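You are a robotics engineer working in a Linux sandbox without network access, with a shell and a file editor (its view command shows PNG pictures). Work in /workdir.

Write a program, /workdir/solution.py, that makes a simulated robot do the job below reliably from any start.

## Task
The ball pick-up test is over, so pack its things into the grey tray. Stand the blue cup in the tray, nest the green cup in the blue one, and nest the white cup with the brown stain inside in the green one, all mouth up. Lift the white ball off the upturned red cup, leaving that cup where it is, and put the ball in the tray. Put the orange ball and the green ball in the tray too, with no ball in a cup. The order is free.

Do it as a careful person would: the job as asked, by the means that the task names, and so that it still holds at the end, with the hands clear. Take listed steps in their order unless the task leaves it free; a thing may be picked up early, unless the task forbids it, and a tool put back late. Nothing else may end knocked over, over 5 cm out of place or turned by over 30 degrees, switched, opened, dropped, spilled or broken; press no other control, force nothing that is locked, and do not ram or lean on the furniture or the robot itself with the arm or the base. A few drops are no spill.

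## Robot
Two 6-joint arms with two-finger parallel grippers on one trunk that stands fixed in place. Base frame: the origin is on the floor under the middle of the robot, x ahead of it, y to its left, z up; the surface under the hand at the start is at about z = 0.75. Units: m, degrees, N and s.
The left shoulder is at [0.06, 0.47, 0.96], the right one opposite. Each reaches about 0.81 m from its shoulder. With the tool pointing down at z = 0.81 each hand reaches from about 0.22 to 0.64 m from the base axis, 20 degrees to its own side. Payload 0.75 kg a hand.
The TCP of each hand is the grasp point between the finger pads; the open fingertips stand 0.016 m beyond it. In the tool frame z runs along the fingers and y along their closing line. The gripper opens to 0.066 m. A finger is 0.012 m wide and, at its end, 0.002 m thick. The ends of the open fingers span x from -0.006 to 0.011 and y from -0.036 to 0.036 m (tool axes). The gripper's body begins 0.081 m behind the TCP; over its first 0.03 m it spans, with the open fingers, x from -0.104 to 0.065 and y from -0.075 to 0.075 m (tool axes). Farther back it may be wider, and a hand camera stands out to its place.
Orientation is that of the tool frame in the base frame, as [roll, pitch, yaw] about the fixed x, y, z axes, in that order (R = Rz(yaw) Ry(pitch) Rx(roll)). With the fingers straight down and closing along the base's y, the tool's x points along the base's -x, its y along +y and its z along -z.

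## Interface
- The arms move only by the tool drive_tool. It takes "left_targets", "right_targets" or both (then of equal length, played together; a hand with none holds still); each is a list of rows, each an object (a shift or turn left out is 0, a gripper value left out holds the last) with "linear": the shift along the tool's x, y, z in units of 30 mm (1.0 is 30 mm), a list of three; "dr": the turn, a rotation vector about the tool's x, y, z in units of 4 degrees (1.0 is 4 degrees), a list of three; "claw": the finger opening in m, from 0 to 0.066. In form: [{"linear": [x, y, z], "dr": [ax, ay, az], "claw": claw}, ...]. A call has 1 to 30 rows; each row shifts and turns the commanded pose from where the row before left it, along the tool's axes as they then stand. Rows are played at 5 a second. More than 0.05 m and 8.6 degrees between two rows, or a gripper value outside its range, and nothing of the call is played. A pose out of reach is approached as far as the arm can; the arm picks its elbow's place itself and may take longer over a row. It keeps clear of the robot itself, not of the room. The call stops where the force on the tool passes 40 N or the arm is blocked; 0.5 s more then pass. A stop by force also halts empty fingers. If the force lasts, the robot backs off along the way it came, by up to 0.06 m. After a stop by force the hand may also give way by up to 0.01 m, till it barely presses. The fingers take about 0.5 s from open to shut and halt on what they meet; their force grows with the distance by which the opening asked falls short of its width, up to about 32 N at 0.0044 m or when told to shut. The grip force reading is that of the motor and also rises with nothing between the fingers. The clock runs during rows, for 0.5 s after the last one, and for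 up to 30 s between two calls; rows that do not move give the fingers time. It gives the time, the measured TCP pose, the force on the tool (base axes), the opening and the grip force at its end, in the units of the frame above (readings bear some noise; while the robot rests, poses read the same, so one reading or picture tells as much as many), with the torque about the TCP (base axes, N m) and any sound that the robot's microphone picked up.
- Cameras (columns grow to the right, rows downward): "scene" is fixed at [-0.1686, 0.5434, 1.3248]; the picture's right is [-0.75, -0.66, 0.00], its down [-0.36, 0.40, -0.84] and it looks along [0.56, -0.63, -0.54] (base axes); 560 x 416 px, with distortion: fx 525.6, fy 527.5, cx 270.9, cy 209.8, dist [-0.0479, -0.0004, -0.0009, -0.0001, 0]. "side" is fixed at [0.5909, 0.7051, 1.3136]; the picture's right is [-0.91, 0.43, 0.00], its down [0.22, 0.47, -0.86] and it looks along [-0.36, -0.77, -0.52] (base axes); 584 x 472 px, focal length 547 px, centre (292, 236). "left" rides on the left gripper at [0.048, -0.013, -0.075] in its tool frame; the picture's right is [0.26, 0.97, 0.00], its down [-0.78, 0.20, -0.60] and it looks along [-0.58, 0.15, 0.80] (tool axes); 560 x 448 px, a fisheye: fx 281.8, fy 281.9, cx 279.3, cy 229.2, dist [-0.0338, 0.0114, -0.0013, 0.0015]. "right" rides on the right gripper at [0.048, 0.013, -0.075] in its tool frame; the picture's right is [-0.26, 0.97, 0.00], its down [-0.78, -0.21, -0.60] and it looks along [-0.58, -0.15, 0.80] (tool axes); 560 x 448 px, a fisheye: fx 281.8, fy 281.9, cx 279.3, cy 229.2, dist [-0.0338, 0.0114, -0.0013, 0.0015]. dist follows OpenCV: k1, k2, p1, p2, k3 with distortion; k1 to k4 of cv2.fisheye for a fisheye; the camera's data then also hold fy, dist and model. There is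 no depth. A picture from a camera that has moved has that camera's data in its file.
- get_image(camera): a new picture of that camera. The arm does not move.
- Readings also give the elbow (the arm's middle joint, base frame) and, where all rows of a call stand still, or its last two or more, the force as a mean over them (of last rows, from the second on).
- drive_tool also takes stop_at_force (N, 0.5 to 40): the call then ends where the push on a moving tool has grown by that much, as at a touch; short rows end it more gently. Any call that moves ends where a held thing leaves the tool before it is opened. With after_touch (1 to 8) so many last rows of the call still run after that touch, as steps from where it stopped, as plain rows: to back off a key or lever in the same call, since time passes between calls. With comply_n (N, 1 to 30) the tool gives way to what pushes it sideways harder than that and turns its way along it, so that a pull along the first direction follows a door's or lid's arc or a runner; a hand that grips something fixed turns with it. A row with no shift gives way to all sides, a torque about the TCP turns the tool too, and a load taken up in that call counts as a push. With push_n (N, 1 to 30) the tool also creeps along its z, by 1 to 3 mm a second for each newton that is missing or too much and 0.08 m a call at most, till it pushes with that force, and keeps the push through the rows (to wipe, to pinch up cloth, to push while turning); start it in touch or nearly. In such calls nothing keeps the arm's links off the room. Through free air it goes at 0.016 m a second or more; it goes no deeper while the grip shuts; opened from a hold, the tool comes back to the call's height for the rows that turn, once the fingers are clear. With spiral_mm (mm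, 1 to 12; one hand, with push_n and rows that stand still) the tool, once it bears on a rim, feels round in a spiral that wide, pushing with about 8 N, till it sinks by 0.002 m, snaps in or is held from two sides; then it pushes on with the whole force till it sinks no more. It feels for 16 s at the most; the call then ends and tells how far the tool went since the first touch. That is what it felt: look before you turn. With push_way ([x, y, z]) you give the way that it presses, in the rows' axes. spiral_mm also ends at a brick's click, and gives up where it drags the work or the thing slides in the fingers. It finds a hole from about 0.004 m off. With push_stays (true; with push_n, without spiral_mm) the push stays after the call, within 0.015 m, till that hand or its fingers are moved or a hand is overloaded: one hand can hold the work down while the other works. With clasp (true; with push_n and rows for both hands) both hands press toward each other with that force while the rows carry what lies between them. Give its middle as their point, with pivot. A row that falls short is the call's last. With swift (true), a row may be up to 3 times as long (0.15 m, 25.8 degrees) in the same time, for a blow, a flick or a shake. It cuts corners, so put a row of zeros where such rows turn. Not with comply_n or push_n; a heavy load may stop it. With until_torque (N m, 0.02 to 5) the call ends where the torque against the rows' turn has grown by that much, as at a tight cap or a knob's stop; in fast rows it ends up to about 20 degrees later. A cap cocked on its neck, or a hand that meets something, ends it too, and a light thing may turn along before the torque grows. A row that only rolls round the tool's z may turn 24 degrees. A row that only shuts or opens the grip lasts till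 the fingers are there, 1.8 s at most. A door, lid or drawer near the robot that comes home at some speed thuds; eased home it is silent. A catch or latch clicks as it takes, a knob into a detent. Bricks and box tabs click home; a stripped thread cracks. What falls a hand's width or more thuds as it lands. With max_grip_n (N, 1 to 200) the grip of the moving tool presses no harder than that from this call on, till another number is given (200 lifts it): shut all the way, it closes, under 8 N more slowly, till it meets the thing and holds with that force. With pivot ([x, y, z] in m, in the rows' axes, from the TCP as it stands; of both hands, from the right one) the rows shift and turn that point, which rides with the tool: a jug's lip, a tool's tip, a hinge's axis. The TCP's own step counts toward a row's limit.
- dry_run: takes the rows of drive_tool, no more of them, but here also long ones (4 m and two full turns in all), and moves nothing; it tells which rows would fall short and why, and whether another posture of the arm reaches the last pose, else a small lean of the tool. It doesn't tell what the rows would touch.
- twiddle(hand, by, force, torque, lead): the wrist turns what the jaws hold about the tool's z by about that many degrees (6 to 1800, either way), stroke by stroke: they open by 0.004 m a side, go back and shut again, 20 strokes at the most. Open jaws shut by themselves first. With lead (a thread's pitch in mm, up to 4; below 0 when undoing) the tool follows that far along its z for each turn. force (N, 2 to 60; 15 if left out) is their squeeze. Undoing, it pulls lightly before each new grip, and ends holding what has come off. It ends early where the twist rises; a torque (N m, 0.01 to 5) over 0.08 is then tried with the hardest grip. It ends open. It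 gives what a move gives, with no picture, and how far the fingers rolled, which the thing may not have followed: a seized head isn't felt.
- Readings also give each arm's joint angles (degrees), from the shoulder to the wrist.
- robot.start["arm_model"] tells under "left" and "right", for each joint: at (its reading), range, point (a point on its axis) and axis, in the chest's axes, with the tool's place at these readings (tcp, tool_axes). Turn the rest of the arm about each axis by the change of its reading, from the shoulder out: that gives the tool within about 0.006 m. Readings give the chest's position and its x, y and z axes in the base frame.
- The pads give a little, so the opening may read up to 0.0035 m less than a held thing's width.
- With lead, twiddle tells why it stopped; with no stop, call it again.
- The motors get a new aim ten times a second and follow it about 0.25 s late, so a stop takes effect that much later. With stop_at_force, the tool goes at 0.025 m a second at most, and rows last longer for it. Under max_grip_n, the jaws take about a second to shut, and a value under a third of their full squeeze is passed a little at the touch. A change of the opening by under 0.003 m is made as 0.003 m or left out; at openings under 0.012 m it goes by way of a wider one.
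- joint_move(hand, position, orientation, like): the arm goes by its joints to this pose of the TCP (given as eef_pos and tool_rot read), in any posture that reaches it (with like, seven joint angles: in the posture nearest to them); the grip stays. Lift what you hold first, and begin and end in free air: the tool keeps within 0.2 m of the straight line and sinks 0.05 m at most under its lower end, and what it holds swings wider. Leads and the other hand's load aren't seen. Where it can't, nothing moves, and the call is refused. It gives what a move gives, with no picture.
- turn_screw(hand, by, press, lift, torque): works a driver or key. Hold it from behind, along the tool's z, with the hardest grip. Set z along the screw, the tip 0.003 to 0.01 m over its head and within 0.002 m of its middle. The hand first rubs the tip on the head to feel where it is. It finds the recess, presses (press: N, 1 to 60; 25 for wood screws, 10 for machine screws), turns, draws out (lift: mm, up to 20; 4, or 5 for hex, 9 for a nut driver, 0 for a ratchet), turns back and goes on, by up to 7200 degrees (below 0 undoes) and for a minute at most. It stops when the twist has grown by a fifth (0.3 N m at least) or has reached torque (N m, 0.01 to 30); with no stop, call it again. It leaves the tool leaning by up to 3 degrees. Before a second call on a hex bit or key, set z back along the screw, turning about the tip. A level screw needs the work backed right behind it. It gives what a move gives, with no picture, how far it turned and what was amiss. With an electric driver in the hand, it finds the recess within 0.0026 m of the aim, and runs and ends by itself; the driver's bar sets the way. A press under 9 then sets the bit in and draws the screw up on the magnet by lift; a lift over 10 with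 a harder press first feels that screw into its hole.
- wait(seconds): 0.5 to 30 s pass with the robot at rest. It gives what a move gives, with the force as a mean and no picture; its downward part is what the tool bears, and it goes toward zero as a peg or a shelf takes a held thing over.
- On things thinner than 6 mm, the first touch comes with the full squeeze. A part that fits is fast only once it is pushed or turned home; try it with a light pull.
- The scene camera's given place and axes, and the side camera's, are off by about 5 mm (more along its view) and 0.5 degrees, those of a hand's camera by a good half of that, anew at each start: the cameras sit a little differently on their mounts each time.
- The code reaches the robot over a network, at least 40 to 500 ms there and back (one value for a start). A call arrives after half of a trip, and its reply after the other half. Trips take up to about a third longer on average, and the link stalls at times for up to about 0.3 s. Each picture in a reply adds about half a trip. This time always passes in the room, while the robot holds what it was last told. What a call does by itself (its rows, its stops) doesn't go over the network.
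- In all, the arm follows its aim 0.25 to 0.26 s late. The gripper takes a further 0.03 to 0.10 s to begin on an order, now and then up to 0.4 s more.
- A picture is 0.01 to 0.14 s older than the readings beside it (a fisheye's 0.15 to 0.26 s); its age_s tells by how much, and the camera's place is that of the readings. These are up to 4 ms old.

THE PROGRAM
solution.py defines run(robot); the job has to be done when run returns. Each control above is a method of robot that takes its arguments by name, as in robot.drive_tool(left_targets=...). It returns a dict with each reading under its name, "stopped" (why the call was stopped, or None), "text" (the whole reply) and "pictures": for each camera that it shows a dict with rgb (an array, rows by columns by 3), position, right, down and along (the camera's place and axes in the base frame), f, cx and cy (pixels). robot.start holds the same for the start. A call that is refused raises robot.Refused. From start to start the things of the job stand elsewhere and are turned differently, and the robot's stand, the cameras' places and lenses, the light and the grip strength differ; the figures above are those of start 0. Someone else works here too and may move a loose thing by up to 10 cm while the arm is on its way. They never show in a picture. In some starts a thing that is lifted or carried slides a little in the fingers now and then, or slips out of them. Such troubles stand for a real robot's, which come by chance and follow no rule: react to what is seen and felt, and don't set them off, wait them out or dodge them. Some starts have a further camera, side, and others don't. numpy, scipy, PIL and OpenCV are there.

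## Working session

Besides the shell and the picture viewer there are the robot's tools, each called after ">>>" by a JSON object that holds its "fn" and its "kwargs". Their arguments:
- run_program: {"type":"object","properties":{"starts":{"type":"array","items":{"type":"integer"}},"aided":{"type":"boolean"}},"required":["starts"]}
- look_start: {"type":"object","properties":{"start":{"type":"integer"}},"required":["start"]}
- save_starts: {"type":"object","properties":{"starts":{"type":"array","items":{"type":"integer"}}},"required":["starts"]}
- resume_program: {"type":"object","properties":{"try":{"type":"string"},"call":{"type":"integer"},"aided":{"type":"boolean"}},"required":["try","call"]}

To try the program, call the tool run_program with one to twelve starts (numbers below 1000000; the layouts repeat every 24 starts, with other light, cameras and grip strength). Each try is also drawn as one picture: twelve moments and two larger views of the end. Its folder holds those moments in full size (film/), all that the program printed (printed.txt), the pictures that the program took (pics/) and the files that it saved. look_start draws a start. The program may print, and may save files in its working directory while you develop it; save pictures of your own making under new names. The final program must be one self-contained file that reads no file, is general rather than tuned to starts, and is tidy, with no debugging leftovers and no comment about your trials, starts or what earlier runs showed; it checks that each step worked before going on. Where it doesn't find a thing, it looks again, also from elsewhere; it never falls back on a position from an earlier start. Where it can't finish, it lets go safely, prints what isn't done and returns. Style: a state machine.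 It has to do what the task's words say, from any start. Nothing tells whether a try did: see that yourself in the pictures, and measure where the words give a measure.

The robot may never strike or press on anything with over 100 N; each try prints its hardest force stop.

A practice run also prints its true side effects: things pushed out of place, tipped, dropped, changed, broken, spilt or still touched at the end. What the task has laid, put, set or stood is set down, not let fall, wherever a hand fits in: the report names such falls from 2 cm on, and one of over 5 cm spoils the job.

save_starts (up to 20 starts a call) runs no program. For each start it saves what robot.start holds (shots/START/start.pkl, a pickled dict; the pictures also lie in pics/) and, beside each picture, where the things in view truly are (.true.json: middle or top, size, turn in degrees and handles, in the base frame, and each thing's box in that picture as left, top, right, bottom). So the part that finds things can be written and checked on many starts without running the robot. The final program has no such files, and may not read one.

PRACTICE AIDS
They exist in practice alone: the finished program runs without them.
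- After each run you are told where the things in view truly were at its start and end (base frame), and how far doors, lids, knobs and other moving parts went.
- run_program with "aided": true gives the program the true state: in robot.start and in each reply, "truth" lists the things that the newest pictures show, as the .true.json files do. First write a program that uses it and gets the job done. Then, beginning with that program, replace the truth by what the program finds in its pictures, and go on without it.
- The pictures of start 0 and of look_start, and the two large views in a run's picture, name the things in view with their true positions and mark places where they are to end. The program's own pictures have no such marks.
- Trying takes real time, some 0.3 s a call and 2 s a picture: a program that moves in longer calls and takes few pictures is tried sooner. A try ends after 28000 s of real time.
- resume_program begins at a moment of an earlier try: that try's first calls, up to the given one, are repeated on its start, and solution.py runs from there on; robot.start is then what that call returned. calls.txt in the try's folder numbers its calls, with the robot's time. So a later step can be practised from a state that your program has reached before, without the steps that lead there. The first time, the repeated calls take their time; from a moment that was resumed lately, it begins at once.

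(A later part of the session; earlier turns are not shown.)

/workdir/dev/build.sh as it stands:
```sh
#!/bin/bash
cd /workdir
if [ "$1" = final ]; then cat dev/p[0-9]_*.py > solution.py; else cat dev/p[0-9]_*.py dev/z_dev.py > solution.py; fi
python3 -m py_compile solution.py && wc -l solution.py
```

```bash
cd /workdir && cat dev/p2_arm.py dev/p3_bench.py
```

```text
# -------------------------------------------------------------------- arms
# A pose is [x, y, z, yaw, lean]: the fingers point down, tipped by `lean`
# towards the heading `yaw`, and close level and across that heading.

OPEN = 0.066
FINGERTIP = 0.016
HAND_CAMERA = np.array([0.048, 0.0, -0.075])            # in the tool frame
JOINT_FRICTION = np.array([0.15, 0.62, 0.35, 0.0])      # degrees by which base, shoulder, elbow and wrist trail
SHOULDER_FRICTION_PER_M = 4.6                           # more when it lifts, for each m of reach


def tool_axes(pose):
    yaw, lean = pose[..., 3], pose[..., 4:5]
    ahead = np.stack([np.cos(yaw), np.sin(yaw), 0 * yaw], -1)
    along = np.sin(lean) * ahead - np.cos(lean) * UP
    across = np.cross(UP, ahead)
    return np.stack([np.cross(across, along), across, along], -1)


def placed(points, pose):
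    """Points of the tool frame, in the base frame."""
    return pose[..., None, :3] + points @ np.swapaxes(tool_axes(pose), -1, -2)


def raised(pose, up, back=0.0):
    return pose + [-back * np.cos(pose[3]), -back * np.sin(pose[3]), up, 0, 0]


def at_level(pose, z):
    return raised(pose, z - pose[2])


def sample_path(waypoints, step):
    path = [waypoints[0]]
    for waypoint in waypoints[1:]:
        change = waypoint - path[-1]
        count = max(norm(change[:3]) / step, np.degrees(norm(change[3:])) / 5, 1)
        path.extend(np.linspace(path[-1], waypoint, int(np.ceil(count)) + 1)[1:])


def finger(side, width, swell=0.0):
    """Points on the edges of one wedge-shaped finger, in the tool frame."""
    return np.array([[0.003 + edge * (0.005 + back / 4 + swell), side * (width / 2 + out), FINGERTIP + swell - back]
                     for back in (0, 0.01, 0.02, 0.032, 0.047, 0.07, 0.097) for edge in (-1, 1)
                     for out in (-swell, min(0.002 + back / 2, 0.042) + swell)])


def hand_points(width):
    """Points on the fingers, the gripper's body and the camera, in the tool frame."""
    body = [[x, y, -0.081] for x in (-0.104, -0.07, 0.065) for y in (-0.03, 0, 0.03)]
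    camera = [[x, y, -0.065] for x in (0.035, 0.062) for y in (-0.025, 0, 0.025)]
    return np.vstack([finger(-1, width), finger(1, width), body, camera])


class Stopped(Exception):
    """A move ended early: the hand met something or lost what it held."""


class Arm:
    """One arm with its hand and hand camera."""

    def __init__(self, robot, hand):
        self.robot, self.hand = robot, hand
        model, chest = robot.start["arm_model"][hand], np.array(robot.start["chest position"])
        self.shoulder, elbow, wrist = (np.array(model["point"]) + chest)[[1, 3, 5]]
        self.upper_arm, self.forearm = norm(elbow - self.shoulder), norm(wrist - elbow)
        self.wrist_to_tcp = norm(chest + model["tcp"] - wrist)
        self.side = np.sign(self.shoulder[1])
        self.tilt = np.zeros(3)             # from the hand as read to the true one, in the arm's plane
        self.ways = np.zeros(4)             # the way in which each joint last turned
        self.read(robot.start)
        self.aim_axes = self.read_axes
        self.bench_tone = None
        self.camera_shift, self.shift_quality = np.zeros(3), 0.0
        self.view_of(robot.start["pictures"][hand])

    # ---- geometry

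    def read(self, reply):
        self.position = np.array(reply[self.hand + "_eef_pos"])
        self.read_axes = Rotation.from_euler("xyz", reply[self.hand + "_tool_rot"], degrees=True).as_matrix()
        self.width = reply[self.hand + "_width"]

    def heading(self, point):
        return np.arctan2(point[..., 1] - self.shoulder[1], point[..., 0] - self.shoulder[0])

    def tilt_at(self, point):
        return rot(rot(self.heading(point)[..., None] * UP) @ self.tilt)

    @property
    def axes(self):
        return self.tilt_at(self.position) @ self.read_axes

    @property
    def pose(self):
        heading, across, along = self.heading(self.position), self.axes[:, 1], self.axes[:, 2]
        yaw = heading + (np.arctan2(-across[0], across[1]) - heading + np.pi) % (2 * np.pi) - np.pi
        return np.r_[self.position, yaw, np.arctan2(along @ np.cross(across, UP), -along[2])]

    def axes_as_read(self, poses):
        return np.swapaxes(self.tilt_at(poses), -1, -2) @ tool_axes(poses)

    def posture(self, position, axes):
        """The line from shoulder to wrist, and the angles of the base, shoulder, elbow and wrist."""
        along = axes[..., 2]
        span = position - self.wrist_to_tcp * along - self.shoulder
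        rise = np.arctan2(span[..., 2], norm(span[..., :2]))
        fold = np.arccos(np.minimum(norm(span) / (self.upper_arm + self.forearm), 1))
        tool_rise = np.arctan2(along[..., 2], np.sum(along * unit(span * [1, 1, 0]), -1))
        return span, np.stack([np.arctan2(span[..., 1], span[..., 0]), np.pi / 2 - rise - fold,
                               2 * fold, rise - fold - tool_rise], -1)

    def strain(self, poses):
        """How awkward each pose is for this arm; infinite where it is out of reach."""
        span, angles = self.posture(poses[..., :3], self.axes_as_read(poses))
        _, shoulder, _, wrist = np.degrees(angles).T
        stretch = norm(span) / (self.upper_arm + self.forearm)
        cost = (np.degrees(poses[..., 4]) / 30) ** 2 + 0.15 * (poses[..., 3] - self.heading(poses)) ** 2
        cost = cost + 0.5 * (np.maximum(stretch - 0.9, 0) / 0.05) ** 2
        within = (stretch < 0.95) & (norm(span[..., :2]) > 0.15) & (shoulder < 79) & (wrist > 15) & (wrist < 120)
        return np.where(within, cost, np.inf)

    # ---- motion

    def send(self, rows, **options):
        reply = self.robot.drive_tool(**{self.hand + "_targets": rows}, **options)
        self.read(reply)
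        if reply["stopped"]:
            self.aim_axes, self.ways = self.read_axes, np.zeros(4)
            raise Stopped(reply["stopped"])

    def led(self, position, axes):
        """The command that pulls each joint, against its friction, to this pose."""
        span, angles = self.posture(position, axes)
        outward = unit(span * [1, 1, 0])
        reach = (norm(span[:2]) + flat_distance(position, self.shoulder)) / 2
        leads = self.ways * JOINT_FRICTION
        if self.ways[1] < 0:
            leads[1] -= SHOULDER_FRICTION_PER_M * (reach - 0.27)
        elbow = self.shoulder + self.upper_arm * (np.sin(angles[1]) * outward + np.cos(angles[1]) * UP)
        pivots, hinge = (self.shoulder, self.shoulder, elbow, self.shoulder + span), np.cross(UP, outward)
        for joint in (3, 2, 1, 0):
            turn = rot(np.radians(leads[joint]) * (hinge if joint else UP))
            position, axes = pivots[joint] + turn @ (position - pivots[joint]), turn @ axes
        return position, axes

    def aims(self, path):
        """The commands along a path. Where a joint turns back, its friction is taken up first."""
        axes = self.axes_as_read(path)
        astray = rotvec(self.read_axes @ axes[0].T)
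        axes = rot(np.linspace(1, 0, len(path))[:, None] * astray) @ axes
        angles = self.posture(path[:, :3], axes)[1]
        aims, farthest = [self.led(path[0, :3], axes[0])], angles[0]
        for i in range(1, len(path)):
            change = angles[i] - farthest
            onward = change * self.ways > 0
            back = ~onward & (abs(change) > np.radians(0.12))
            farthest = np.where(onward | back, angles[i], farthest)
            if back.any():
                self.ways = np.where(back, np.sign(change), self.ways)
                aims.append(self.led(path[i - 1, :3], axes[i - 1]))
            aims.append(self.led(path[i, :3], axes[i]))
        return aims

    def move(self, *waypoints, step=0.03):
        aims = self.aims(sample_path([self.pose, *waypoints], step))
        rows = []
        for (position, axes), (next_position, next_axes) in zip(aims, aims[1:]):
            turn = next_axes @ axes.T
            rows.append({"linear": ((next_position - position) @ self.aim_axes / 0.03).tolist(),
                         "dr": (np.degrees(rotvec(turn)) @ self.aim_axes / 4).tolist()})
            self.aim_axes = turn @ self.aim_axes
        rows.append({"linear": [0, 0, 0]})
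        for first in range(0, len(rows), 30):
            self.send(rows[first:first + 30])

    def reach(self, pose, within=0.002, step=0.01):
        """Go to the pose, and make up for what the soft joints fall short by."""
        for _ in range(3):
            if norm((self.position - pose[:3]) * [1, 1, 0.7]) < within and norm((self.pose - pose)[3:]) < 0.05:
                break
            self.move(pose, step=step)

    def rise_to(self, z):
        if self.position[2] < z - 0.005:
            self.reach(at_level(self.pose, z), within=0.01, step=0.015)

    def set_opening(self, width):
        self.send([{"claw": width}, {"linear": [0, 0, 0]}])

    def shut(self, force):
        self.send([{"claw": 0.0}, {"linear": [0, 0, 0]}], max_grip_n=force)

    # ---- sight

    def view_of(self, picture):
        view = View(picture, self.bench_tone)
        self.bench_tone = view.bench_tone
        if self.shift_quality < 0.8 and self.width > OPEN - 0.003:
            shift, quality = fit_fingertips(view, self.position, self.read_axes, self.width)
            if quality > self.shift_quality:
                self.camera_shift, self.shift_quality = shift, quality
        view.origin = view.origin - self.read_axes @ self.camera_shift
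        view.turn_about(self.position, self.tilt_at(self.position))
        return view

    def fingers(self):
        return [self.position + finger(side, self.width) @ self.axes.T for side in (-1, 1)]

    def look(self):
        return self.view_of(self.robot.get_image(camera=self.hand)["pictures"][self.hand])

    def level(self, view, upright):
        """Learn the hand's true tilt from a direction in the view that should be straight up."""
        before = self.tilt_at(self.position)
        self.tilt = self.tilt + 0.8 * rotvec(turn_onto(upright, UP)) @ rot(self.heading(self.position) * UP)
        self.tilt *= min(1.0, np.radians(7) / max(norm(self.tilt), 1e-9))
        view.turn_about(self.position, self.tilt_at(self.position) @ before.T)

# --------------------------------------------------------------------- map

def thing_points(name, centre, axis=UP, swell=0.0):
    """Points on the outside of a cup (given by its rim) or a ball."""
    if name in BALLS:
        heights = (BALL_R + swell) * np.linspace(-0.98, 0.98, 7)
        radii = np.sqrt((BALL_R + swell) ** 2 - heights ** 2)
    else:
        heights = np.array([RIM_TUBE + swell, -RIM_TUBE - swell, -RIM_H / 2, -RIM_H - swell])
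        radii = np.array([CUP_R, CUP_R, (CUP_R + CUP_FOOT_R) / 2, CUP_FOOT_R]) + swell
    return ring(centre + heights[:, None] * axis, np.tile(axis, (len(heights), 1)), radii, 16).reshape(-1, 3)


def leeway(view):
    """The heights to try about a thing's own, and how far a fit may stray, for this camera."""
    if view.fisheye:
        return np.array([-0.007, 0.0, 0.007]), {"height_spread": 0.01}, {"tilt_spread": 0.08}
    return np.zeros(1), {"height_spread": 1e-4}, {"tilt_spread": 1e-3}


class Bench:
    """What is known of the things on the bench."""

    def __init__(self):
        self.at = {}            # cups by the middle of their top, balls by their middle
        self.tray = None
        self.stack = []         # the cups that stand nested in the tray; the top one is in `at`
        self.cells = level_grid(TABLE_Z, BENCH, 0.005)
        self.cluttered = np.ones(self.cells.shape[:2], bool)

    # ---- the tray

    def in_tray_frame(self, points):
        return (points - self.tray.centre) @ rot(self.tray.yaw * UP)

    def on_tray_floor(self, spots, height):
        """Points of the tray's own x and y, this high above its floor."""
        spots = np.asarray(spots)
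        return spots @ rot(self.tray.yaw * UP)[:, :2].T + at_height(self.tray.centre, TABLE_Z + TRAY_FLOOR + height)

    def outside_tray(self, points):
        """Level distance from the tray's outer wall; below zero within it."""
        beyond = abs(self.in_tray_frame(points)[..., :2]) - (TRAY_HALF - TRAY_CORNER)
        return norm(np.maximum(beyond, 0)) + np.minimum(beyond.max(-1), 0) - TRAY_CORNER

    def in_tray(self, name):
        return self.tray is not None and name in self.at and self.outside_tray(self.at[name]) < 0

    def is_packed(self, name):
        if name in CUPS:
            return name in self.stack and self.in_tray(self.stack[-1])
        return self.in_tray(name) and self.at[name][2] < TABLE_Z + TRAY_FLOOR + BALL_R + 0.012

    def stack_height(self):
        return TABLE_Z + TRAY_FLOOR + RIM_H + NEST_RISE * (len(self.stack) - 1)

    def put_stack(self, count, place):
        """Enter that the first so many cups stand nested at this place."""
        for name in CUPS[:max(count, len(self.stack))]:
            self.at.pop(name, None)
        self.stack = list(CUPS[:count])
        if count:
            self.at[self.stack[-1]] = place

    def forget(self, name):
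        """Enter that a thing is not where it was thought to be."""
        if name in self.stack[-1:]:
            self.put_stack(len(self.stack) - 1, self.at[name])
        self.at.pop(name, None)

    def contents_at(self, centre, yaw):
        """Where the things in the tray are if it stands there."""
        return {name: at_height(centre + rot(yaw * UP) @ self.in_tray_frame(place), place[2])
                for name, place in self.at.items() if self.in_tray(name)}

    def put_tray(self, tray):
        self.at.update(self.contents_at(tray.centre, tray.yaw))
        self.tray = tray

    # ---- finding things in a picture

    def spot_tray(self, view, box):
        """The tray: where it was, else near there, else farther off."""
        _, height, tilt = leeway(view)

        def fit(centre, yaw, stray):
            if self.tray is not None:
                yaw = self.tray.yaw + (yaw - self.tray.yaw + np.pi / 2) % np.pi - np.pi / 2
            contents = [thing_points(name, place, swell=0.002) for name, place in self.contents_at(centre, yaw).items()]
            return fit_tray(view.hiding(*contents), at_height(centre, TABLE_Z), yaw, stray,
                            height["height_spread"] / 3, min(tilt["tilt_spread"], 6 * stray))

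        least = 0.75 if view.fisheye else 0.53
        if self.tray is not None:
            tray = fit(self.tray.centre, self.tray.yaw, 0.005)
            if tray.support > 0.88 and tray.cover > 0.15:
                return tray
            yaws = self.tray.yaw + np.radians(np.arange(-9, 10, 3))
            tray = max(tray, fit(*find_tray(view, box_about(self.tray.centre, 0.03), yaws), 0.012),
                       key=lambda match: match.support + match.cover)
            if view.fisheye and (tray.support > least and tray.cover > 0.25 or tray.cover > 0.48):
                return tray
            if tray.support > least and tray.cover > 0.25 and floor_light(view, tray) > -0.42:
                return tray
            box = box_about(self.tray.centre, 0.13) if view.fisheye else box
        tray = fit(*find_tray(view, box, np.radians(np.arange(0, 180, 6))), 0.012)
        return tray if tray.support > least and tray.cover > 0.4 and floor_light(view, tray) > -0.42 else None

    def name_cup(self, view, rim):
        """Which cup this is, and whether its looks tell so (else only its place does)."""
        shares = cup_colours(view, rim)
        if self.stack:
            top = self.stack[-1]
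            if shares.get("blue cup", 0) > 0.25 or (top in self.at and flat_distance(
                    view.slide_to(rim.centre, self.stack_height()), self.at[top]) < 0.025):
                return top, True
        for name in ("blue cup", "green cup"):
            if shares.get(name, 0) > 0.25:
                return name, True
        if shares.get("stain", 0) > 0.15:
            return "white cup", True
        for name in CUPS:
            if name in self.at and flat_distance(rim.centre, self.at[name]) < 0.03:
                return name, False
        is_white = shares.get("white cup", 0) > 0.5 and ("white cup" not in self.at or rim.cover > 0.9)
        return "white cup" if is_white else None, False

    def spot_cups(self, view, box, without):
        offsets, height, tilt = leeway(view)
        heights = TABLE_Z + RIM_H + offsets
        if self.stack and view.fisheye:
            heights = np.arange(heights[0], self.stack_height() + 0.01, 0.007)
        cups = {}
        for rim in find_rims(view, heights, box, **height, **tilt):
            if rim.support > 0.85 and rim.cover > 0.4 and degrees_between(rim.axis, UP) < 15:
                rim.nested = count_nested(view, rim) if without not in CUPS else None
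                if rim.nested and rim.nested != max(len(self.stack), 1):
                    self.put_stack(rim.nested, rim.centre)
                name, rim.named_by_looks = self.name_cup(view, rim)
                if name in self.stack and not view.fisheye:
                    rim.centre = view.slide_to(rim.centre, self.stack_height())
                if name not in (None, without) and (name not in cups or rim.named_by_looks > cups[name].named_by_looks):
                    cups[name] = rim
        return cups

    def spot_ball(self, view, name, box):
        offsets, height, _ = leeway(view)
        searches = [(TABLE_Z + BALL_R + TRAY_FLOOR / 2, box)]
        if name == "white ball":
            # From afar it is too like the bench, so there it is only sought on the red cup.
            if not view.fisheye or (name in self.at and self.at[name][2] > TABLE_Z + ON_RED_CUP):
                searches = []
            if "red cup" in self.at and not self.in_tray(name):
                searches.insert(0, (TABLE_Z + ON_RED_CUP + BALL_R,
                                    box_about(self.at["red cup"], 0.08 if view.fisheye else 0.02)))
        for z, where in searches:
            for ball in find_balls(view, name, z + offsets, where, **height):
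                light = np.nan_to_num(view.tones_at(ball_outline(view, ball.centre, 20, 0.6))[:, 0], nan=-9)
                is_shadow = name == "white ball" and np.percentile(light, 85) < -0.28
                if ball.support > 0.85 and ball.cover > 0.45 and abs(ball.centre[2] - z) < 0.018 and not is_shadow:
                    return ball
        return None

    def observe(self, view, box, without=None):
        """Enter what the picture shows within the box, and return those sightings."""
        seen = {}
        middle = np.array([np.mean(box[:2]), np.mean(box[2:]), TABLE_Z])
        in_view = self.tray is None or self.outside_tray(middle) < (box[1] - box[0]) / 2
        tray = self.spot_tray(view, box) if in_view else None
        if tray is not None:
            self.put_tray(tray)
            seen["tray"] = tray
        red_cup = None if view.fisheye else find_red_cup(view)
        if red_cup is not None:
            self.at["red cup"] = red_cup + CUP_H * UP
        things = self.spot_cups(view, box, without)
        for name in BALLS[::-1] + BALLS:        # one ball may hide part of another
            if name != without and name not in things:
                others = [thing_points(other, thing.centre) for other, thing in things.items()]
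                ball = self.spot_ball(view.hiding(*others), name, box)
                if ball is not None:
                    things[name] = ball
        for name, thing in things.items():
            if tray is None and self.in_tray(name):     # its place only means something beside the tray's
                continue
            for other in CUPS:
                if name in CUPS and other not in self.stack and other in self.at and flat_distance(
                        self.at[other], thing.centre) < 0.02:
                    del self.at[other]
            self.at[name] = thing.centre
        if len(self.stack) == 1 and not self.in_tray(CUPS[0]):
            self.stack = []
        if "white ball" in things and self.at["white ball"][2] > TABLE_Z + ON_RED_CUP:
            self.at["red cup"] = self.at["white ball"] - BALL_R * UP
        self.note_clutter(view, middle)
        return {**seen, **things}

    def note_clutter(self, view, middle):
        """Enter where the bench is taken up by things that are not part of the job."""
        known = view.hiding(*(thing_points(name, centre, swell=0.005) for name, centre in self.at.items()))
        bare, shown = bare_bench(known), np.isfinite(known.tones_at(self.cells)[..., 0])
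        if view.fisheye:
            near = shown & (flat_distance(self.cells, middle) < 0.12)
            self.cluttered[near] = ~bare[near]
        else:
            self.cluttered &= ~bare
        for name, centre in self.at.items():
            self.cluttered[flat_distance(self.cells, centre) < 0.028] = False

    # ---- room to move

    def from_clutter(self, points):
        free = cv2.medianBlur((~self.cluttered).astype(np.uint8), 3)
        distance = 0.005 * cv2.distanceTransform(free, cv2.DIST_L2, 3)
        cell = np.rint((points[..., :2] - self.cells[0, 0, :2]) / 0.005).astype(int)
        cell = np.clip(cell, 0, np.array(free.shape) - 1)
        return distance[cell[..., 0], cell[..., 1]] - 0.005

    def stand_front(self, beside=()):
        """How far forward the robot's stand may reach, as the hand sees it beside these things."""
        return min([STAND_FRONT + POSE_ERROR] + [self.at[name][0] - (BALL_R if name in BALLS else CUP_R + 0.002)
                                                 for name in beside if name in self.at])

    def hidden_by_stand(self, poses, spots, beside=()):
        """The share of a thing at each spot that the stand hides from the hand's camera."""
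        front, camera = self.stand_front(beside), placed(HAND_CAMERA[None], poses)[..., 0, :]
        slope = (front - camera[..., 0]) / np.maximum(camera[..., 2] - STAND_TOP, 0.001)
        shadow = front + slope * (STAND_TOP - spots[..., 2])
        return np.clip(0.5 + (shadow - spots[..., 0]) / (2 * CUP_R), 0, 1)

    def gaps(self, points, without=()):
        """For each set of points: its distance from what it must not touch, and from what it had better not."""

        def gap(beside, top, rounding):
            above = points[..., 2] - top
            return (np.hypot(np.maximum(beside + rounding, 0), np.maximum(above + rounding, 0)) - rounding).min(-1)

        firm = [gap(points[..., 0] - self.stand_front(without), STAND_TOP, 0.005)]
        soft = [gap(BACK_ROW - points[..., 0], BACK_ROW_TOP, 0.005)]
        clutter = self.from_clutter(points)
        if self.tray is not None:
            outside = self.outside_tray(points)
            firm.append(gap(abs(outside + TRAY_WALL / 2) - TRAY_WALL / 2, TABLE_Z + TRAY_H, TRAY_WALL / 2))
            clutter = np.where(outside < 0.015, 1.0, clutter)
        soft.append(gap(clutter, TABLE_Z + CLUTTER_H, 0.005))
        for name, centre in self.at.items():
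            if name in without:
                continue
            if name in BALLS:
                ball = gap(flat_distance(points, centre) - BALL_R, centre[2] + BALL_R, BALL_R)
                (soft if self.is_packed(name) else firm).append(ball)
            else:
                firm.append(gap(flat_distance(points, centre) - CUP_R, centre[2] + RIM_TUBE, 0.003))
        return np.array(firm), np.array(soft)

    def crowding(self, points, without=(), radius=0.0):
        """A cost for how near each set of points comes to things; infinite where it hits one."""
        firm, soft = (gaps - radius for gaps in self.gaps(points, without))
        cost = 5 * np.sum(np.maximum(1 - firm / 0.013, 0) ** 2, 0) + 1.5 * np.sum(np.maximum(1 - soft / 0.01, 0) ** 2, 0)
        return np.where(firm.min(0) > 0.001, cost, np.inf)
```

```bash
cd /workdir && cat dev/p4_plan.py dev/p5_job.py
```

```text
# ---------------------------------------------------------------- planning

TURNS = np.radians(np.arange(-90, 91, 15))
LEANS = np.radians(np.arange(-25, 51, 5))
CUP_LEANS = np.radians(np.arange(-15, 31, 5))
LEAST_NESTING_LEAN = np.radians(-8)             # with less, the held cup hides the one under it
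RELAY_COST = 3.0
RELEASE_WIDTH = 0.05
GRIP_POINT = np.array([0.003, 0.0, 0.003])      # where a ball's middle or that of a cup's rim is held, in the tool frame


def best_poses(bench, arm, spots, spot_costs, hold, leans, width, without, former):
    """For each lean, the cheapest pose that has the tool's point `hold` at one of the spots, and its cost.

    Poses like the former choice, if there is one, are a little preferred.
    """
    lean, spot, turn = np.indices((len(leans), len(spots), len(TURNS))).reshape(3, len(leans), -1)
    poses = np.dstack([spots[spot], arm.heading(spots)[spot] + TURNS[turn], leans[lean]])
    poses[..., :3] -= tool_axes(poses) @ hold
    costs = spot_costs[spot] + arm.strain(poses.reshape(-1, 5)).reshape(spot.shape)
    hidden = bench.hidden_by_stand(poses, spots[spot], without)
    costs += np.where(hidden < 0.25, 6 * hidden, np.inf)
    if former is not None:
        costs += 0.6 * np.minimum(abs(poses[..., 3] - former[3]) + 15 * flat_distance(poses, former), 1)
    for row, cost in zip(poses, costs):
        possible = np.isfinite(cost)
        if possible.any():
            cost[possible] += bench.crowding(placed(hand_points(width), row[possible]), without)
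    best = np.arange(len(leans)), np.argmin(costs, 1)
    return poses[best], costs[best]


def plan_view(bench, arm, spot, like, up, back):
    """A pose above and behind a spot, much like the given one, from which the camera sees it; or None."""
    poses = np.array([raised(np.r_[spot, arm.heading(spot) + turn, lean], up, back + more)
                      for turn in TURNS for lean in CUP_LEANS for more in (0, 0.04, 0.08)])
    costs = arm.strain(poses) + 2 * norm(poses[:, 3:] - like[3:]) + 20 * flat_distance(poses, spot)
    costs += 40 * bench.hidden_by_stand(poses, spot)
    return poses[np.argmin(costs)] if np.isfinite(costs.min()) else None


def ease_of_reach(arm, spots):
    """The least strain with which the arm comes to each spot."""
    poses = np.array([np.c_[spots, arm.heading(spots), np.full(len(spots), lean)] for lean in LEANS])
    return arm.strain(poses.reshape(-1, 5)).reshape(len(LEANS), -1).min(0)


def ball_spots(bench, name):
    """Spots in the tray for this ball, costed with the room that they leave for the balls to come."""
    room = TRAY_HALF - TRAY_WALL - BALL_R - 0.005
    grid = np.stack(np.meshgrid(*(np.linspace(-half, half, n) for half, n in zip(room, (15, 7)))), -1)
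    spots = bench.on_tray_floor(grid.reshape(-1, 2), BALL_R)

    def squeeze(apart):
        return 4 * np.maximum(1 - (apart - 2 * BALL_R) / 0.016, 0) ** 2

    costs = bench.crowding(spots[:, None], BALLS, BALL_R)
    to_come = 0
    for other in BALLS:
        if other != name and bench.is_packed(other):
            costs += squeeze(flat_distance(spots, bench.at[other]))
        elif other != name:
            to_come += 1
    second = costs + squeeze(flat_distance(spots[:, None], spots))          # [first, second]
    if to_come == 2:
        second = second + np.min(second[:, None] + squeeze(flat_distance(spots[:, None], spots)), 2)
    costs = costs + (second.min(1) if to_come else 0)
    return spots, costs - min(costs.min(), 20)


def destinations(bench, name, arms, relay):
    """The spots where the thing may be let go (as `Bench.at` gives places), and a cost for each."""
    if relay:
        spots = level_grid(TABLE_Z + (BALL_R if name in BALLS else RIM_H), (0.24, 0.5, -0.16, 0.17), 0.02).reshape(-1, 3)
        spots = spots[(bench.from_clutter(spots) > 0.025) & (bench.outside_tray(spots) > 0.05)]
        tray = bench.on_tray_floor([(0, 0)], RIM_H)
        onward = np.min([ease_of_reach(arm, spots) + ease_of_reach(arm, tray) for arm in arms], 0)
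        return spots, 2 * onward + bench.crowding(spots[:, None], [name], 0.045)
    if name in BALLS:
        return ball_spots(bench, name)
    if bench.stack:
        return bench.at[bench.stack[-1]][None] + NEST_RELEASE * UP, np.zeros(1)
    # In a corner if that can be done, with the rest of the tray easy for the other arm to reach.
    corners = (TRAY_HALF - TRAY_WALL - 0.031) * np.array([(x, y) for x in (-1, 1) for y in (-1, 0, 1)])
    spots = bench.on_tray_floor(corners, RIM_H)
    costs = 0.3 * np.minimum(ease_of_reach(arms[1], bench.on_tray_floor(-corners, BALL_R)), 4) + 1.5 * (corners[:, 1] == 0)
    return spots, costs + bench.crowding(spots[:, None] - BALL_R * UP, [name], BALL_R)


def plan_release(bench, arm, other_arm, name, relay, hold, leans, former=None):
    spots, costs = destinations(bench, name, (arm, other_arm), relay)
    if not np.isfinite(costs).any():
        return np.zeros((len(leans), 5)), np.full(len(leans), np.inf)
    width, without = (RELEASE_WIDTH, [name]) if name in BALLS else (OPEN, [name] + bench.stack)
    poses, costs = best_poses(bench, arm, spots, costs, hold, leans, width, without, former)
    if name in CUPS and bench.stack and not relay:
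        costs[leans < LEAST_NESTING_LEAN] = np.inf
    return poses, costs


def plan_transfer(bench, arms, name, former_arm=None, former=None):
    """The arm and the pose that take the thing, and whether it is first set down on the way, for a new grip."""
    hold, leans = GRIP_POINT, LEANS if name in BALLS else CUP_LEANS
    pairs = (arms, arms[::-1])
    direct = {arm: plan_release(bench, arm, other, name, False, hold, leans)[1] for arm, other in pairs}
    best_cost, best = np.inf, None
    for relay in (False, True):
        for arm, other in pairs:
            poses, costs = best_poses(bench, arm, bench.at[name][None], np.zeros(1), hold, leans, OPEN, [name], former)
            costs = costs + (0 if arm is former_arm else 0.5)
            release = direct[arm]
            if relay:
                costs = costs + RELAY_COST + min(cost.min() for cost in direct.values())
                if costs.min() >= best_cost:
                    continue
                release = plan_release(bench, arm, other, name, True, hold, leans)[1]
            # A cup is let go with the lean that it was taken with, so that it stays upright.
            costs = costs + (release.min() if name in BALLS else release)
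            if costs.min() < best_cost:
                best_cost, best = costs.min(), (arm, poses[np.argmin(costs)], relay)
    return best


def plan_carry(bench, arm, name, hold, goal):
    """Waypoints to above the goal: low, clear of things, and not over a cup's mouth."""
    start = arm.pose
    below = (BALL_R if name in BALLS else RIM_H) - (tool_axes(goal) @ hold)[2]
    mouths = [centre for cup, centre in bench.at.items()
              if cup in CUPS and cup != name and flat_distance(centre, goal) > 0.02]
    aside = np.r_[np.cross(UP, unit((goal - start)[:3] * [1, 1, 0])), 0, 0]
    best_cost, best = np.inf, None
    for detour in (0, -0.04, 0.04, -0.08, 0.08, -0.12, 0.12):
        for z in np.arange(max(CARRY_Z + below, goal[2] + LAST_DESCENT + 0.015), TRAVEL_Z + 0.05, 0.01):
            waypoints = [at_level(pose, max(z, level)) for pose, level in zip(
                (start, (start + goal) / 2 + detour * aside, goal), np.linspace(start[2], z, 3))]
            path = sample_path(waypoints, 0.015)
            points = np.hstack([placed(hand_points(arm.width), path),
                                thing_points(name, np.zeros(3)) + placed(hold[None], path)])
            if bench.gaps(points, [name])[0].min() > 0.016:
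                break
        cost = abs(detour) + 4 * z + 0.1 * np.sum(np.isinf(arm.strain(path)))
        cost += sum(np.sum(np.maximum(0.06 - flat_distance(path, mouth), 0)) for mouth in mouths)
        if cost < best_cost:
            best_cost, best = cost, waypoints
    return best

# ------------------------------------------------------------ state machine

MOST_TRIES = 8
MOST_CARRIES = 5
MOST_STOPS = 15
CARRY_STEP = 0.015
HOVER_UP, HOVER_BACK = 0.085, 0.05
COUNTING_BACK = 0.09        # from this far back, the camera sees the wall of the nested cups
GRIP_FORCE = 5
TIPS_ABOVE_FLOOR = 0.01
LOOKOUTS = [(0.32, 0.08), (0.32, 0.32), (0.48, 0.2), (0.5, 0.42), (0.25, 0.2)]      # the left arm's; mirrored for the right


class Job:
    """Each state is a method that acts, checks the outcome and returns the next state."""

    def __init__(self, robot):
        self.robot = robot
        self.arms = (Arm(robot, "left"), Arm(robot, "right"))
        self.fixed_cameras = [camera for camera in ("side", "scene") if camera in robot.start["pictures"]]
        self.bench = Bench()
        self.tries = collections.Counter()
        self.inspected = False
        self.arm = self.arms[0]     # the arm at work
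        self.name = None            # the thing at work
        self.relay = False          # whether it is first set down on the way, for a new grip
        self.goal = None            # the pose at which it is to be taken or let go
        self.taken_at = None
        self.carries = 0
        self.hold = None            # its place in the tool frame while it is held

    def run(self):
        state, after_stops = self.begin, iter([self.recover] * MOST_STOPS + [self.put_back, self.finish])
        while state is not None:
            try:
                state = state()
            except (Stopped, self.robot.Refused):
                state = next(after_stops, None)
        self.report()

    def report(self):
        undone = [name for name in CUPS + BALLS if not self.bench.is_packed(name)]
        print("Not packed: " + ", ".join(undone) if undone else "Everything is packed.")

    # ---- helpers

    @property
    def other_arm(self):
        return self.arms[self.arm is self.arms[0]]

    @property
    def held(self):
        return None if self.hold is None else self.name

    def travel(self, arm, pose):
        """Take the empty hand to a pose, above everything on the bench."""
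        if flat_distance(arm.position, pose) > 0.06:
            arm.rise_to(TRAVEL_Z)
            arm.move(at_level(pose, max(pose[2], TRAVEL_Z)))
        arm.reach(pose, within=0.008, step=0.02)

    def park(self, arm):
        pose = np.r_[arm.shoulder + [0.33, 0.1 * arm.side, 0.07], 0.3 * arm.side, 0]
        if norm(arm.position - pose[:3]) > 0.04:
            arm.rise_to(TRAVEL_Z)
            arm.move(pose, step=0.04 if self.hold is None else CARRY_STEP)

    def survey(self):
        """Take both hands out of the way, and bring the map up to date with the fixed cameras."""
        for arm in self.arms:
            self.park(arm)
        for camera in self.fixed_cameras:
            view = View(self.robot.get_image(camera=camera)["pictures"][camera])
            self.bench.observe(view, BENCH, self.held)

    def take_up(self, arm):
        self.arm = arm
        self.park(self.other_arm)

    def is_holding(self):
        return self.hold is not None and 0.02 < self.arm.width < 0.056

    def fit_near(self, view, centre, axis=UP, shade=0.1):
        """The thing at work, if it is seen close to this place."""
        heights, box = centre[2] + np.array([-0.006, 0, 0.006]), box_about(centre, 0.016)
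        guesses = [view.slide_to(centre, z) for z in heights]
        if self.name in BALLS:
            fits = [fit_ball(view, self.name, guess) for guess in guesses]
            fits += find_balls(view, self.name, heights, box, most=1, least=0.15)
        else:
            fits = [fit_rim(view, guess, axis, shade=shade) for guess in guesses]
            fits += [rim for z in heights for rim in find_rims(view, [z], box, most=1, least=0.15, shade=shade)]
        best = max(fits, key=lambda fit: fit.support + fit.clarity - 10 * norm(fit.centre - centre))
        return best if best.support > 0.55 and best.cover > 0.22 else None

    def look(self):
        """A view from the hand, less its fingers. What it holds is measured anew, and also left out."""
        arm = self.arm
        whole = arm.look()
        view = whole.hiding(*arm.fingers())
        if self.hold is None:
            return view
        load = self.fit_near(view if self.name in BALLS else whole,
                             arm.position + arm.axes @ self.hold.centre, arm.axes @ self.hold.axis, shade=0.7)
        if load is not None:
            self.hold.centre = (load.centre - arm.position) @ arm.axes
            if self.name in CUPS and degrees_between(load.axis @ arm.axes, self.hold.axis) > 6:
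                self.hold.axis = load.axis @ arm.axes
        return view.hiding(thing_points(self.name, arm.position + arm.axes @ self.hold.centre,
                                        arm.axes @ self.hold.axis, swell=0.001))

    def scan(self, centre, reach=0.14):
        """Bring the map round this place up to date with the hand's camera."""
        view, box = self.look(), box_about(centre, reach)
        seen = self.bench.observe(view, box, self.held)
        uprights = [thing.axis for name, thing in seen.items()
                    if name not in BALLS and thing.cover > 0.8 and degrees_between(thing.axis, UP) < 9]
        if uprights and degrees_between(unit(np.median(uprights, 0)), UP) > 1.8:
            self.arm.level(view, unit(np.median(uprights, 0)))
            seen = self.bench.observe(view, box, self.held)
        return seen

    def look_over(self, arm, point, turn=0.0, height=0.13, back=0.04):
        """Scan round a point from above and a little behind it."""
        spot = at_height(point, TABLE_Z + CUP_H)
        pose = plan_view(self.bench, arm, spot, np.r_[spot, arm.heading(spot) + turn, 0], height, back)
        if pose is None:
            return {}
        self.take_up(arm)
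        self.travel(arm, pose)
        return self.scan(point, 0.2)

    def hover(self, spot, up, back):
        """Scan round a spot from above and behind it, with the hand turned much as at the goal."""
        pose = plan_view(self.bench, self.arm, spot, self.goal, up, back)
        self.travel(self.arm, raised(self.goal, up) if pose is None else pose)
        return self.scan(spot)

    def arms_by_nearness(self, point):
        return sorted(self.arms, key=lambda arm: flat_distance(arm.shoulder, point) - 0.08 * (arm is self.arm))

    def release_pose(self):
        """Where to let go of the held thing: where it belongs, else on bare bench, else where it came from."""
        axis = self.hold.axis
        leans = LEANS if self.name in BALLS else np.array([np.arctan2(-axis[0], -axis[2])])
        for self.relay in (True,) if self.relay else (False, True):
            poses, costs = plan_release(self.bench, self.arm, self.other_arm, self.name, self.relay,
                                        self.hold.centre, leans, self.goal)
            if np.isfinite(costs.min()):
                return poses[np.argmin(costs)]
        return self.taken_at

    # ---- states

    def begin(self):
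        """Map the bench from the fixed cameras' first pictures."""
        for camera in self.fixed_cameras:
            self.bench.observe(View(self.robot.start["pictures"][camera]), BENCH)
        return self.choose

    def choose(self):
        """Pick the next thing, and the arm and the grip for it."""
        bench = self.bench
        waiting = [name for name in CUPS[len(bench.stack):][:1] + BALLS
                   if not bench.is_packed(name) and self.tries[name] < MOST_TRIES]
        if not waiting:
            return self.finish if self.inspected or bench.tray is None else self.inspect
        self.inspected = False
        for self.name in waiting:
            if bench.tray is None or self.name not in bench.at:
                self.tries[self.name] += 1
                return self.search
            plan = plan_transfer(bench, self.arms, self.name)
            if plan is not None:
                self.tries[self.name] += 1
                arm, self.goal, self.relay = plan
                self.take_up(arm)
                return self.approach
        self.tries[self.name] += 1
        self.look_over(self.arms_by_nearness(bench.at[self.name])[0], bench.at[self.name])
        return self.choose

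    def search(self):
        """Look for the missing thing: with the fixed cameras, then from over each part of the bench."""
        def found():
            return self.bench.tray is not None and self.name in self.bench.at

        self.survey()
        lookouts = [(arm, np.array([x, y * arm.side, TABLE_Z])) for arm in self.arms for x, y in LOOKOUTS]
        if not found() and self.bench.stack:        # it may have dropped into the other cups
            stack = self.bench.at[self.bench.stack[-1]]
            self.look_over(self.arms_by_nearness(stack)[0], stack, height=HOVER_UP + 0.02, back=COUNTING_BACK)
        for arm, point in lookouts:
            if found():
                break
            self.look_over(arm, point, height=0.17)
        if not found():
            self.tries[self.name] += MOST_TRIES // 3
        return self.choose

    def approach(self):
        """Hover by the thing, make sure that it is the right one, and settle on the grip."""
        bench, name = self.bench, self.name
        back = HOVER_BACK
        for _ in range(4):
            thing = self.hover(bench.at[name], HOVER_UP, back).get(name)
            if thing is None:
                bench.forget(name)
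                return self.choose
            plan = None if bench.is_packed(name) else plan_transfer(bench, self.arms, name, self.arm, self.goal)
            if plan is None or plan[0] is not self.arm:
                return self.choose
            former, (_, self.goal, self.relay) = self.goal, plan
            if flat_distance(former, self.goal) < 0.03 and abs(former[3] - self.goal[3]) < 0.6:
                if thing.named_by_looks:
                    return self.grip
                back += 0.03
        return self.choose

    def grip(self):
        """Come down on the thing, looking on the way, and shut the fingers on it."""
        arm, name = self.arm, self.name
        offset = tool_axes(self.goal) @ GRIP_POINT
        arm.move(raised(self.goal, HOVER_UP), raised(self.goal, 0.055), step=0.02)
        for height in (0.03, 0.0):
            arm.reach(raised(self.goal, height), within=0.003)
            thing = self.fit_near(arm.look(), self.goal[:3] + offset)
            if thing is None or norm(thing.centre - offset - self.goal[:3]) > 0.014:
                return self.recover
            self.goal[:3] = thing.centre - offset
        arm.reach(self.goal, within=0.0025)
        self.taken_at, self.carries = self.goal, 0
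        self.hold = Sighting((thing.centre - arm.position) @ arm.axes * [1, 0, 1], axis=UP @ arm.axes)
        arm.shut(GRIP_FORCE)
        if not self.is_holding():
            return self.recover
        del self.bench.at[name]
        lifted = raised(self.goal, 0.03)
        lifted[0] = max(lifted[0], STAND_FRONT + 0.05)
        arm.reach(lifted, within=0.01)
        return self.carry if self.is_holding() else self.recover

    def carry(self):
        """Take the thing to above its place, as the hand's own camera finds that place."""
        arm, bench = self.arm, self.bench
        self.carries += 1
        if self.carries > MOST_CARRIES:
            self.relay = True
        self.goal = self.release_pose()
        arm.move(*plan_carry(bench, arm, self.name, self.hold.centre, self.goal), step=CARRY_STEP)
        seen = self.scan(self.goal, 0.16)
        if not self.relay and "tray" not in seen:
            arm.move(raised(arm.pose, 0.08, 0.03), step=CARRY_STEP)
            seen = self.scan(self.goal, 0.22)
            if "tray" not in seen:
                self.survey()
        if not self.is_holding():
            return self.recover
        former, self.goal = self.goal, self.release_pose()
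        if not self.relay and ("tray" not in seen or flat_distance(former, self.goal) > 0.06):
            return self.carry
        if flat_distance(arm.position, self.goal) > 0.008 or abs(former[3] - self.goal[3]) > 0.15:
            arm.move(*plan_carry(bench, arm, self.name, self.hold.centre, self.goal), step=CARRY_STEP)
        return self.set_down

    def set_down(self):
        """Lower the thing to its place, lining it up on the way, and let go."""
        arm, bench, name = self.arm, self.bench, self.name
        nesting = name in CUPS and bench.stack and not self.relay
        spot = placed(self.hold.centre[None], self.goal)[0]
        for _ in range(3):
            arm.reach(raised(self.goal, LAST_DESCENT), within=0.0025)
            view, former = self.look(), spot
            if nesting:
                rim = self.fit_near(view, bench.at[bench.stack[-1]])
                if rim is None:
                    return self.carry
                bench.at[bench.stack[-1]] = rim.centre
                tips = self.goal[2] - placed(finger(1, arm.width), self.goal)[:, 2].min()
                sunk = -(tool_axes(self.goal) @ self.hold.centre)[2]
                spot = rim.centre + max(tips - sunk + 0.004, NEST_RISE + 0.003) * UP
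            elif not self.relay:
                tray = bench.spot_tray(view, box_about(bench.tray.centre, 0.12))
                if tray is None and self.carries == 1:
                    return self.carry
                in_tray = bench.in_tray_frame(spot)
                bench.put_tray(tray or bench.tray)
                spot = at_height(bench.on_tray_floor(in_tray[:2], 0), spot[2])
            if flat_distance(spot, former) > 0.015:
                return self.carry
            self.goal = np.r_[spot - tool_axes(self.goal) @ self.hold.centre, self.goal[3:]]
            if flat_distance(self.goal, arm.position) < 0.004:
                break
        arm.reach(raised(self.goal, LAST_DESCENT), within=0.0025)
        tips = placed(finger(1, arm.width), self.goal)[:, 2].min()
        spare = 0 if nesting else max(0.0015, TABLE_Z + TRAY_FLOOR + TIPS_ABOVE_FLOOR - tips)
        arm.reach(raised(self.goal, spare), within=0.003, step=0.006)
        if not self.is_holding():
            return self.recover
        arm.set_opening(OPEN if name in CUPS else RELEASE_WIDTH)
        self.hold = None
        bench.at[name] = spot
        return self.check

    def check(self):
        """Draw the hand back and see that the thing stands or lies where it was put."""
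        arm, bench, name = self.arm, self.bench, self.name
        spot, back = bench.at[name], HOVER_BACK
        arm.move(raised(self.goal, 0.06), step=0.012)
        arm.set_opening(OPEN)
        arm.move(raised(self.goal, HOVER_UP), step=0.02)
        if name in CUPS and not self.relay:
            back = COUNTING_BACK if bench.stack else back
            bench.put_stack(len(bench.stack) + 1, spot)
        if name not in self.hover(spot, HOVER_UP + 0.01, back):
            bench.forget(name)
        return self.choose

    def recover(self):
        """After a stop or a miss: get clear, and find out how things stand."""
        arm = self.arm
        if self.is_holding():
            arm.rise_to(min(arm.position[2] + 0.04, TRAVEL_Z))
            return self.carry
        self.hold = None
        arm.set_opening(OPEN)
        arm.rise_to(TRAVEL_Z)
        self.bench.forget(self.name)
        self.scan(arm.position, 0.2)
        return self.choose

    def inspect(self):
        """Look into the tray; what isn't seen there counts as not packed."""
        bench = self.bench
        seen, counted = set(), not bench.stack
        for turn, back in ((0, 0.05), (1.2, COUNTING_BACK), (-1.2, COUNTING_BACK)):
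            things = self.look_over(self.arms_by_nearness(bench.tray.centre)[0], bench.tray.centre, turn, back=back)
            seen |= set(things)
            counted = counted or any(thing.nested for thing in things.values())
            unseen = {name for name in BALLS + tuple(bench.stack[-1:]) if bench.is_packed(name)} - seen
            if counted and not unseen:
                break
        for name in unseen:
            bench.forget(name)
        self.inspected = True
        return self.choose

    def put_back(self):
        """Giving up: take what is still held back to where it came from."""
        if self.is_holding():
            self.arm.move(*plan_carry(self.bench, self.arm, self.name, self.hold.centre, self.taken_at))
            self.arm.reach(self.taken_at)
        return self.finish

    def finish(self):
        """Leave both hands open and clear of everything."""
        if self.arm.width < OPEN - 0.003:
            self.arm.set_opening(OPEN)
        for arm in self.arms:
            self.park(arm)


def run(robot):
    Job(robot).run()
```

```bash
cd /workdir && dev/build.sh && cat dev/z_dev.py && cat dev/audit.py
```

```text
1648 solution.py

# ======================= development logging (not part of the final program)
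import pickle, time, traceback, sys
np.set_printoptions(precision=3, suppress=True, linewidth=200)
T0 = time.time(); LOG = open("log.txt", "w"); LOOKS = []; DRIVES = []; MAX_PICS = 140; CTX = dict(t=0.0, calls=0, truth=None, job=None, pics=0)
def log(*a):
    print("%6.1f c%-3d" % (CTX["t"], CTX["calls"]), *a, file=LOG, flush=True)
def mm(v): return "[" + " ".join("%.1f" % x for x in np.asarray(v) * 1000) + "]"
def pp(p): return "(%.3f %.3f %.3f y%.0f l%.0f)" % (p[0], p[1], p[2], np.degrees(p[3]), np.degrees(p[4]))
class Spy:
    def __init__(s, r): s.r = r; s.start = r.start; s.Refused = r.Refused
    def __getattr__(s, k):
        f = getattr(s.r, k)
        def g(**kw):
            CTX["calls"] += 1
            try: rep = f(**kw)
            except s.r.Refused as e:
                log("REFUSED", k, e); raise
            CTX["t"] = rep.get("time", CTX["t"]); CTX["reply"] = rep
            if rep.get("stopped"): log("STOPPED", rep["stopped"], "|", rep["text"][:300].replace("\n", " "))
            elif any(w in rep.get("text", "") for w in ("sound", "heard", "short")): log("TEXT", rep["text"][:400].replace("\n", " "))
            if k == "drive_tool": DRIVES.append((kw, {a: b for a, b in rep.items() if a not in ("pictures", "truth")}))
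            if k == "get_image":
                if CTX["pics"] > MAX_PICS: raise RuntimeError("too many pictures")
                CTX["truth"] = rep.get("truth"); j = CTX["job"]; CTX["pics"] += 1
                pic = dict(rep["pictures"][kw["camera"]]); pic["rgb"] = cv2.imencode(".png", np.asarray(pic["rgb"]))[1]
                arms = [{a: b for a, b in vars(arm).items() if a != "robot"} for arm in j.arms]
                LOOKS.append(copy.deepcopy(dict(call=CTX["calls"], camera=kw["camera"], pic=pic, truth=rep.get("truth"), arms=arms, state=CTX.get("state"),
                     bench={a: b for a, b in vars(j.bench).items() if a not in ("cells", "tray", "cluttered")}, cluttered=np.packbits(j.bench.cluttered),
                     tray=None if j.bench.tray is None else vars(j.bench.tray), name=j.name, goal=j.goal, hold=None if j.hold is None else vars(j.hold))))
                log("  picture #%d %s" % (len(LOOKS) - 1, kw["camera"]))
            return rep
        return g
def off_truth(name, c):
    T = CTX["truth"]
    if not T: return ""
    key = "tray" if name == "tray" else "tennis" if name in BALLS else "cup"
    P = [np.array(t["centre"]) + (0, 0, -.014 if key == "tray" else 0 if key == "tennis" else .0212) for t in T if key in t["name"] and "centre" in t]
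    if not P: return ""
    return " off" + mm(min((c - p for p in P), key=norm))
def show(name, s):
    return "%s %s s%.2f/%.2f%s%s%s" % (name, mm(s.centre), s.support, s.cover, "" if name in BALLS else " tilt%.1f" % degrees_between(s.axis, UP), ("" if s.named_by_looks else " unnamed") + (" n%d" % s.nested if s.nested else ""), off_truth(name, s.centre))
def wrap(cls, name, after):
    f = getattr(cls, name)
    def g(self, *a, **k):
        r = f(self, *a, **k); after(self, r, *a, **k); return r
    setattr(cls, name, g)
wrap(Arm, "move", lambda s, r, *w, **k: log("  move", s.hand, pp(w[-1]), "err", mm(s.position - w[-1][:3]), "ways", "".join("-0+"[int(x) + 1] for x in s.ways), "w%.1f" % (s.width * 1000), "F%.0f" % norm(np.array(CTX["reply"][s.hand + "_ft_force"]))))
wrap(Arm, "shut", lambda s, r, f: log("  shut w%.1f" % (s.width * 1000), CTX["reply"][s.hand + "_finger_force"]))
wrap(Arm, "level", lambda s, r, v, u: log("  tilt", np.degrees(s.tilt).round(1)))
wrap(Bench, "observe", lambda s, r, *a, **k: [log("    seen", show(n, t)) for n, t in r.items()] or log("    seen nothing"))
wrap(Job, "fit_near", lambda s, r, v, c, *a, **k: log("    near", "none" if r is None else show(s.name, r) + " moved" + mm(r.centre - c) + " tool" + mm((r.centre - s.arm.position) @ s.arm.axes)))
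def wrap_state(name):
    f = getattr(Job, name)
    def g(self):
        CTX["state"] = name
        log(name.upper(), self.name, self.arm.hand, "relay" if self.relay else "", "" if self.goal is None else pp(self.goal), self.bench.stack if name == "choose" else "")
        return f(self)
    g.__name__ = name
    setattr(Job, name, g)
for _n in ("begin", "choose", "search", "approach", "grip", "carry", "set_down", "check", "recover", "inspect", "put_back", "finish"): wrap_state(_n)
def run(robot):
    job = Job(Spy(robot)); CTX["job"] = job
    log("shifts", [(mm(a.camera_shift), round(a.shift_quality, 2)) for a in job.arms])
    try: job.run()
    except Exception:
        log(traceback.format_exc()); print(traceback.format_exc()[-600:])
    pickle.dump(LOOKS, open("looks.pkl", "wb"))
    pickle.dump(({a: b for a, b in robot.start.items() if a != "pictures"}, DRIVES), open("drives.pkl", "wb"))
    print("t", CTX["t"], "real %.0f cpu %.0f" % (time.time() - T0, time.process_time()), "pics", CTX["pics"], dict(job.tries))
"""Compact audit of runs: state sequence, anomalies, true moves of things."""
exec(open('/workdir/dev/lib.py').read())
import os,re
AB={'BEGIN':'','CHOOSE':'','SEARCH':'SEARCH','APPROACH':'a','GRIP':'g','CARRY':'c','SET_DOWN':'s','CHECK':'k','RECOVER':'RECOVER','INSPECT':'i','FINISH':'f'}
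for a in sys.argv[1:]:
  for d in sorted(glob.glob('/workdir/runs/'+a)):
    run=os.path.basename(d)
    if not os.path.exists(d+'/log.txt'): continue
    seq=[]; last=None; notes=[]; F=0
    for line in open(d+'/log.txt'):
        m=re.match(r'\s*([\d.]+) c(\d+)\s+([A-Z_]{4,}) (\w+ \w+|None)? ?(\w+)? ?(relay)?',line)
        if m and m[3] not in ('STOPPED','TEXT','REFUSED','FAULT'):
            if m[3]=='APPROACH': seq.append(' %s%s/%s%s:'%(m[4][0].upper(),m[4].split()[-1][0],m[5][0],'*' if m[6] else ''))
            s=AB.get(m[3],m[3]); seq.append(s if len(s)<2 else '<%s c%s>'%(s,m[2]))
        elif re.search('STOPPED|TEXT|REFUSED|FAULT|Traceback|Error',line): notes.append(line.strip()[:230])
        m=re.search(r' F(\d+)$',line.strip())
        if m: F=max(F,int(m[1]))
    print(run,'Fmax',F,''.join(seq))
    for n in notes[:10]: print('     ',n)
    Ls=load_looks(run); prev=None; out=[]
    for i,L in enumerate(Ls):
        if not L['truth']: continue
        T=named_truth(L['truth'])
        if prev is not None:
            for n,t in T.items():
                dv=(np.array(t['centre'])-prev[0][n]['centre'])*1000
                held=(L['hold'] is not None and L['name']==n) or (prev[1]['hold'] is not None and prev[1]['name']==n)
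                tray=T['tray']['centre']
                intray=n!='tray' and flat_distance(t['centre'],tray)<.09 and flat_distance(prev[0][n]['centre'],tray)<.09
                if not held and norm(dv)>2.5 and not (intray and (n in BALLS or norm(dv)<15)): out.append('#%d %s(%s) %s moved %s'%(i,L['state'],L['name'],n,dv.round().astype(int)))
                if n in CUPS and abs(t['tilt']-prev[0][n]['tilt'])>7: out.append('#%d %s %s tilt %d'%(i,L['state'],n,t['tilt']))
        prev=T,L
    for o in out[:20]: print('     ',o)
```

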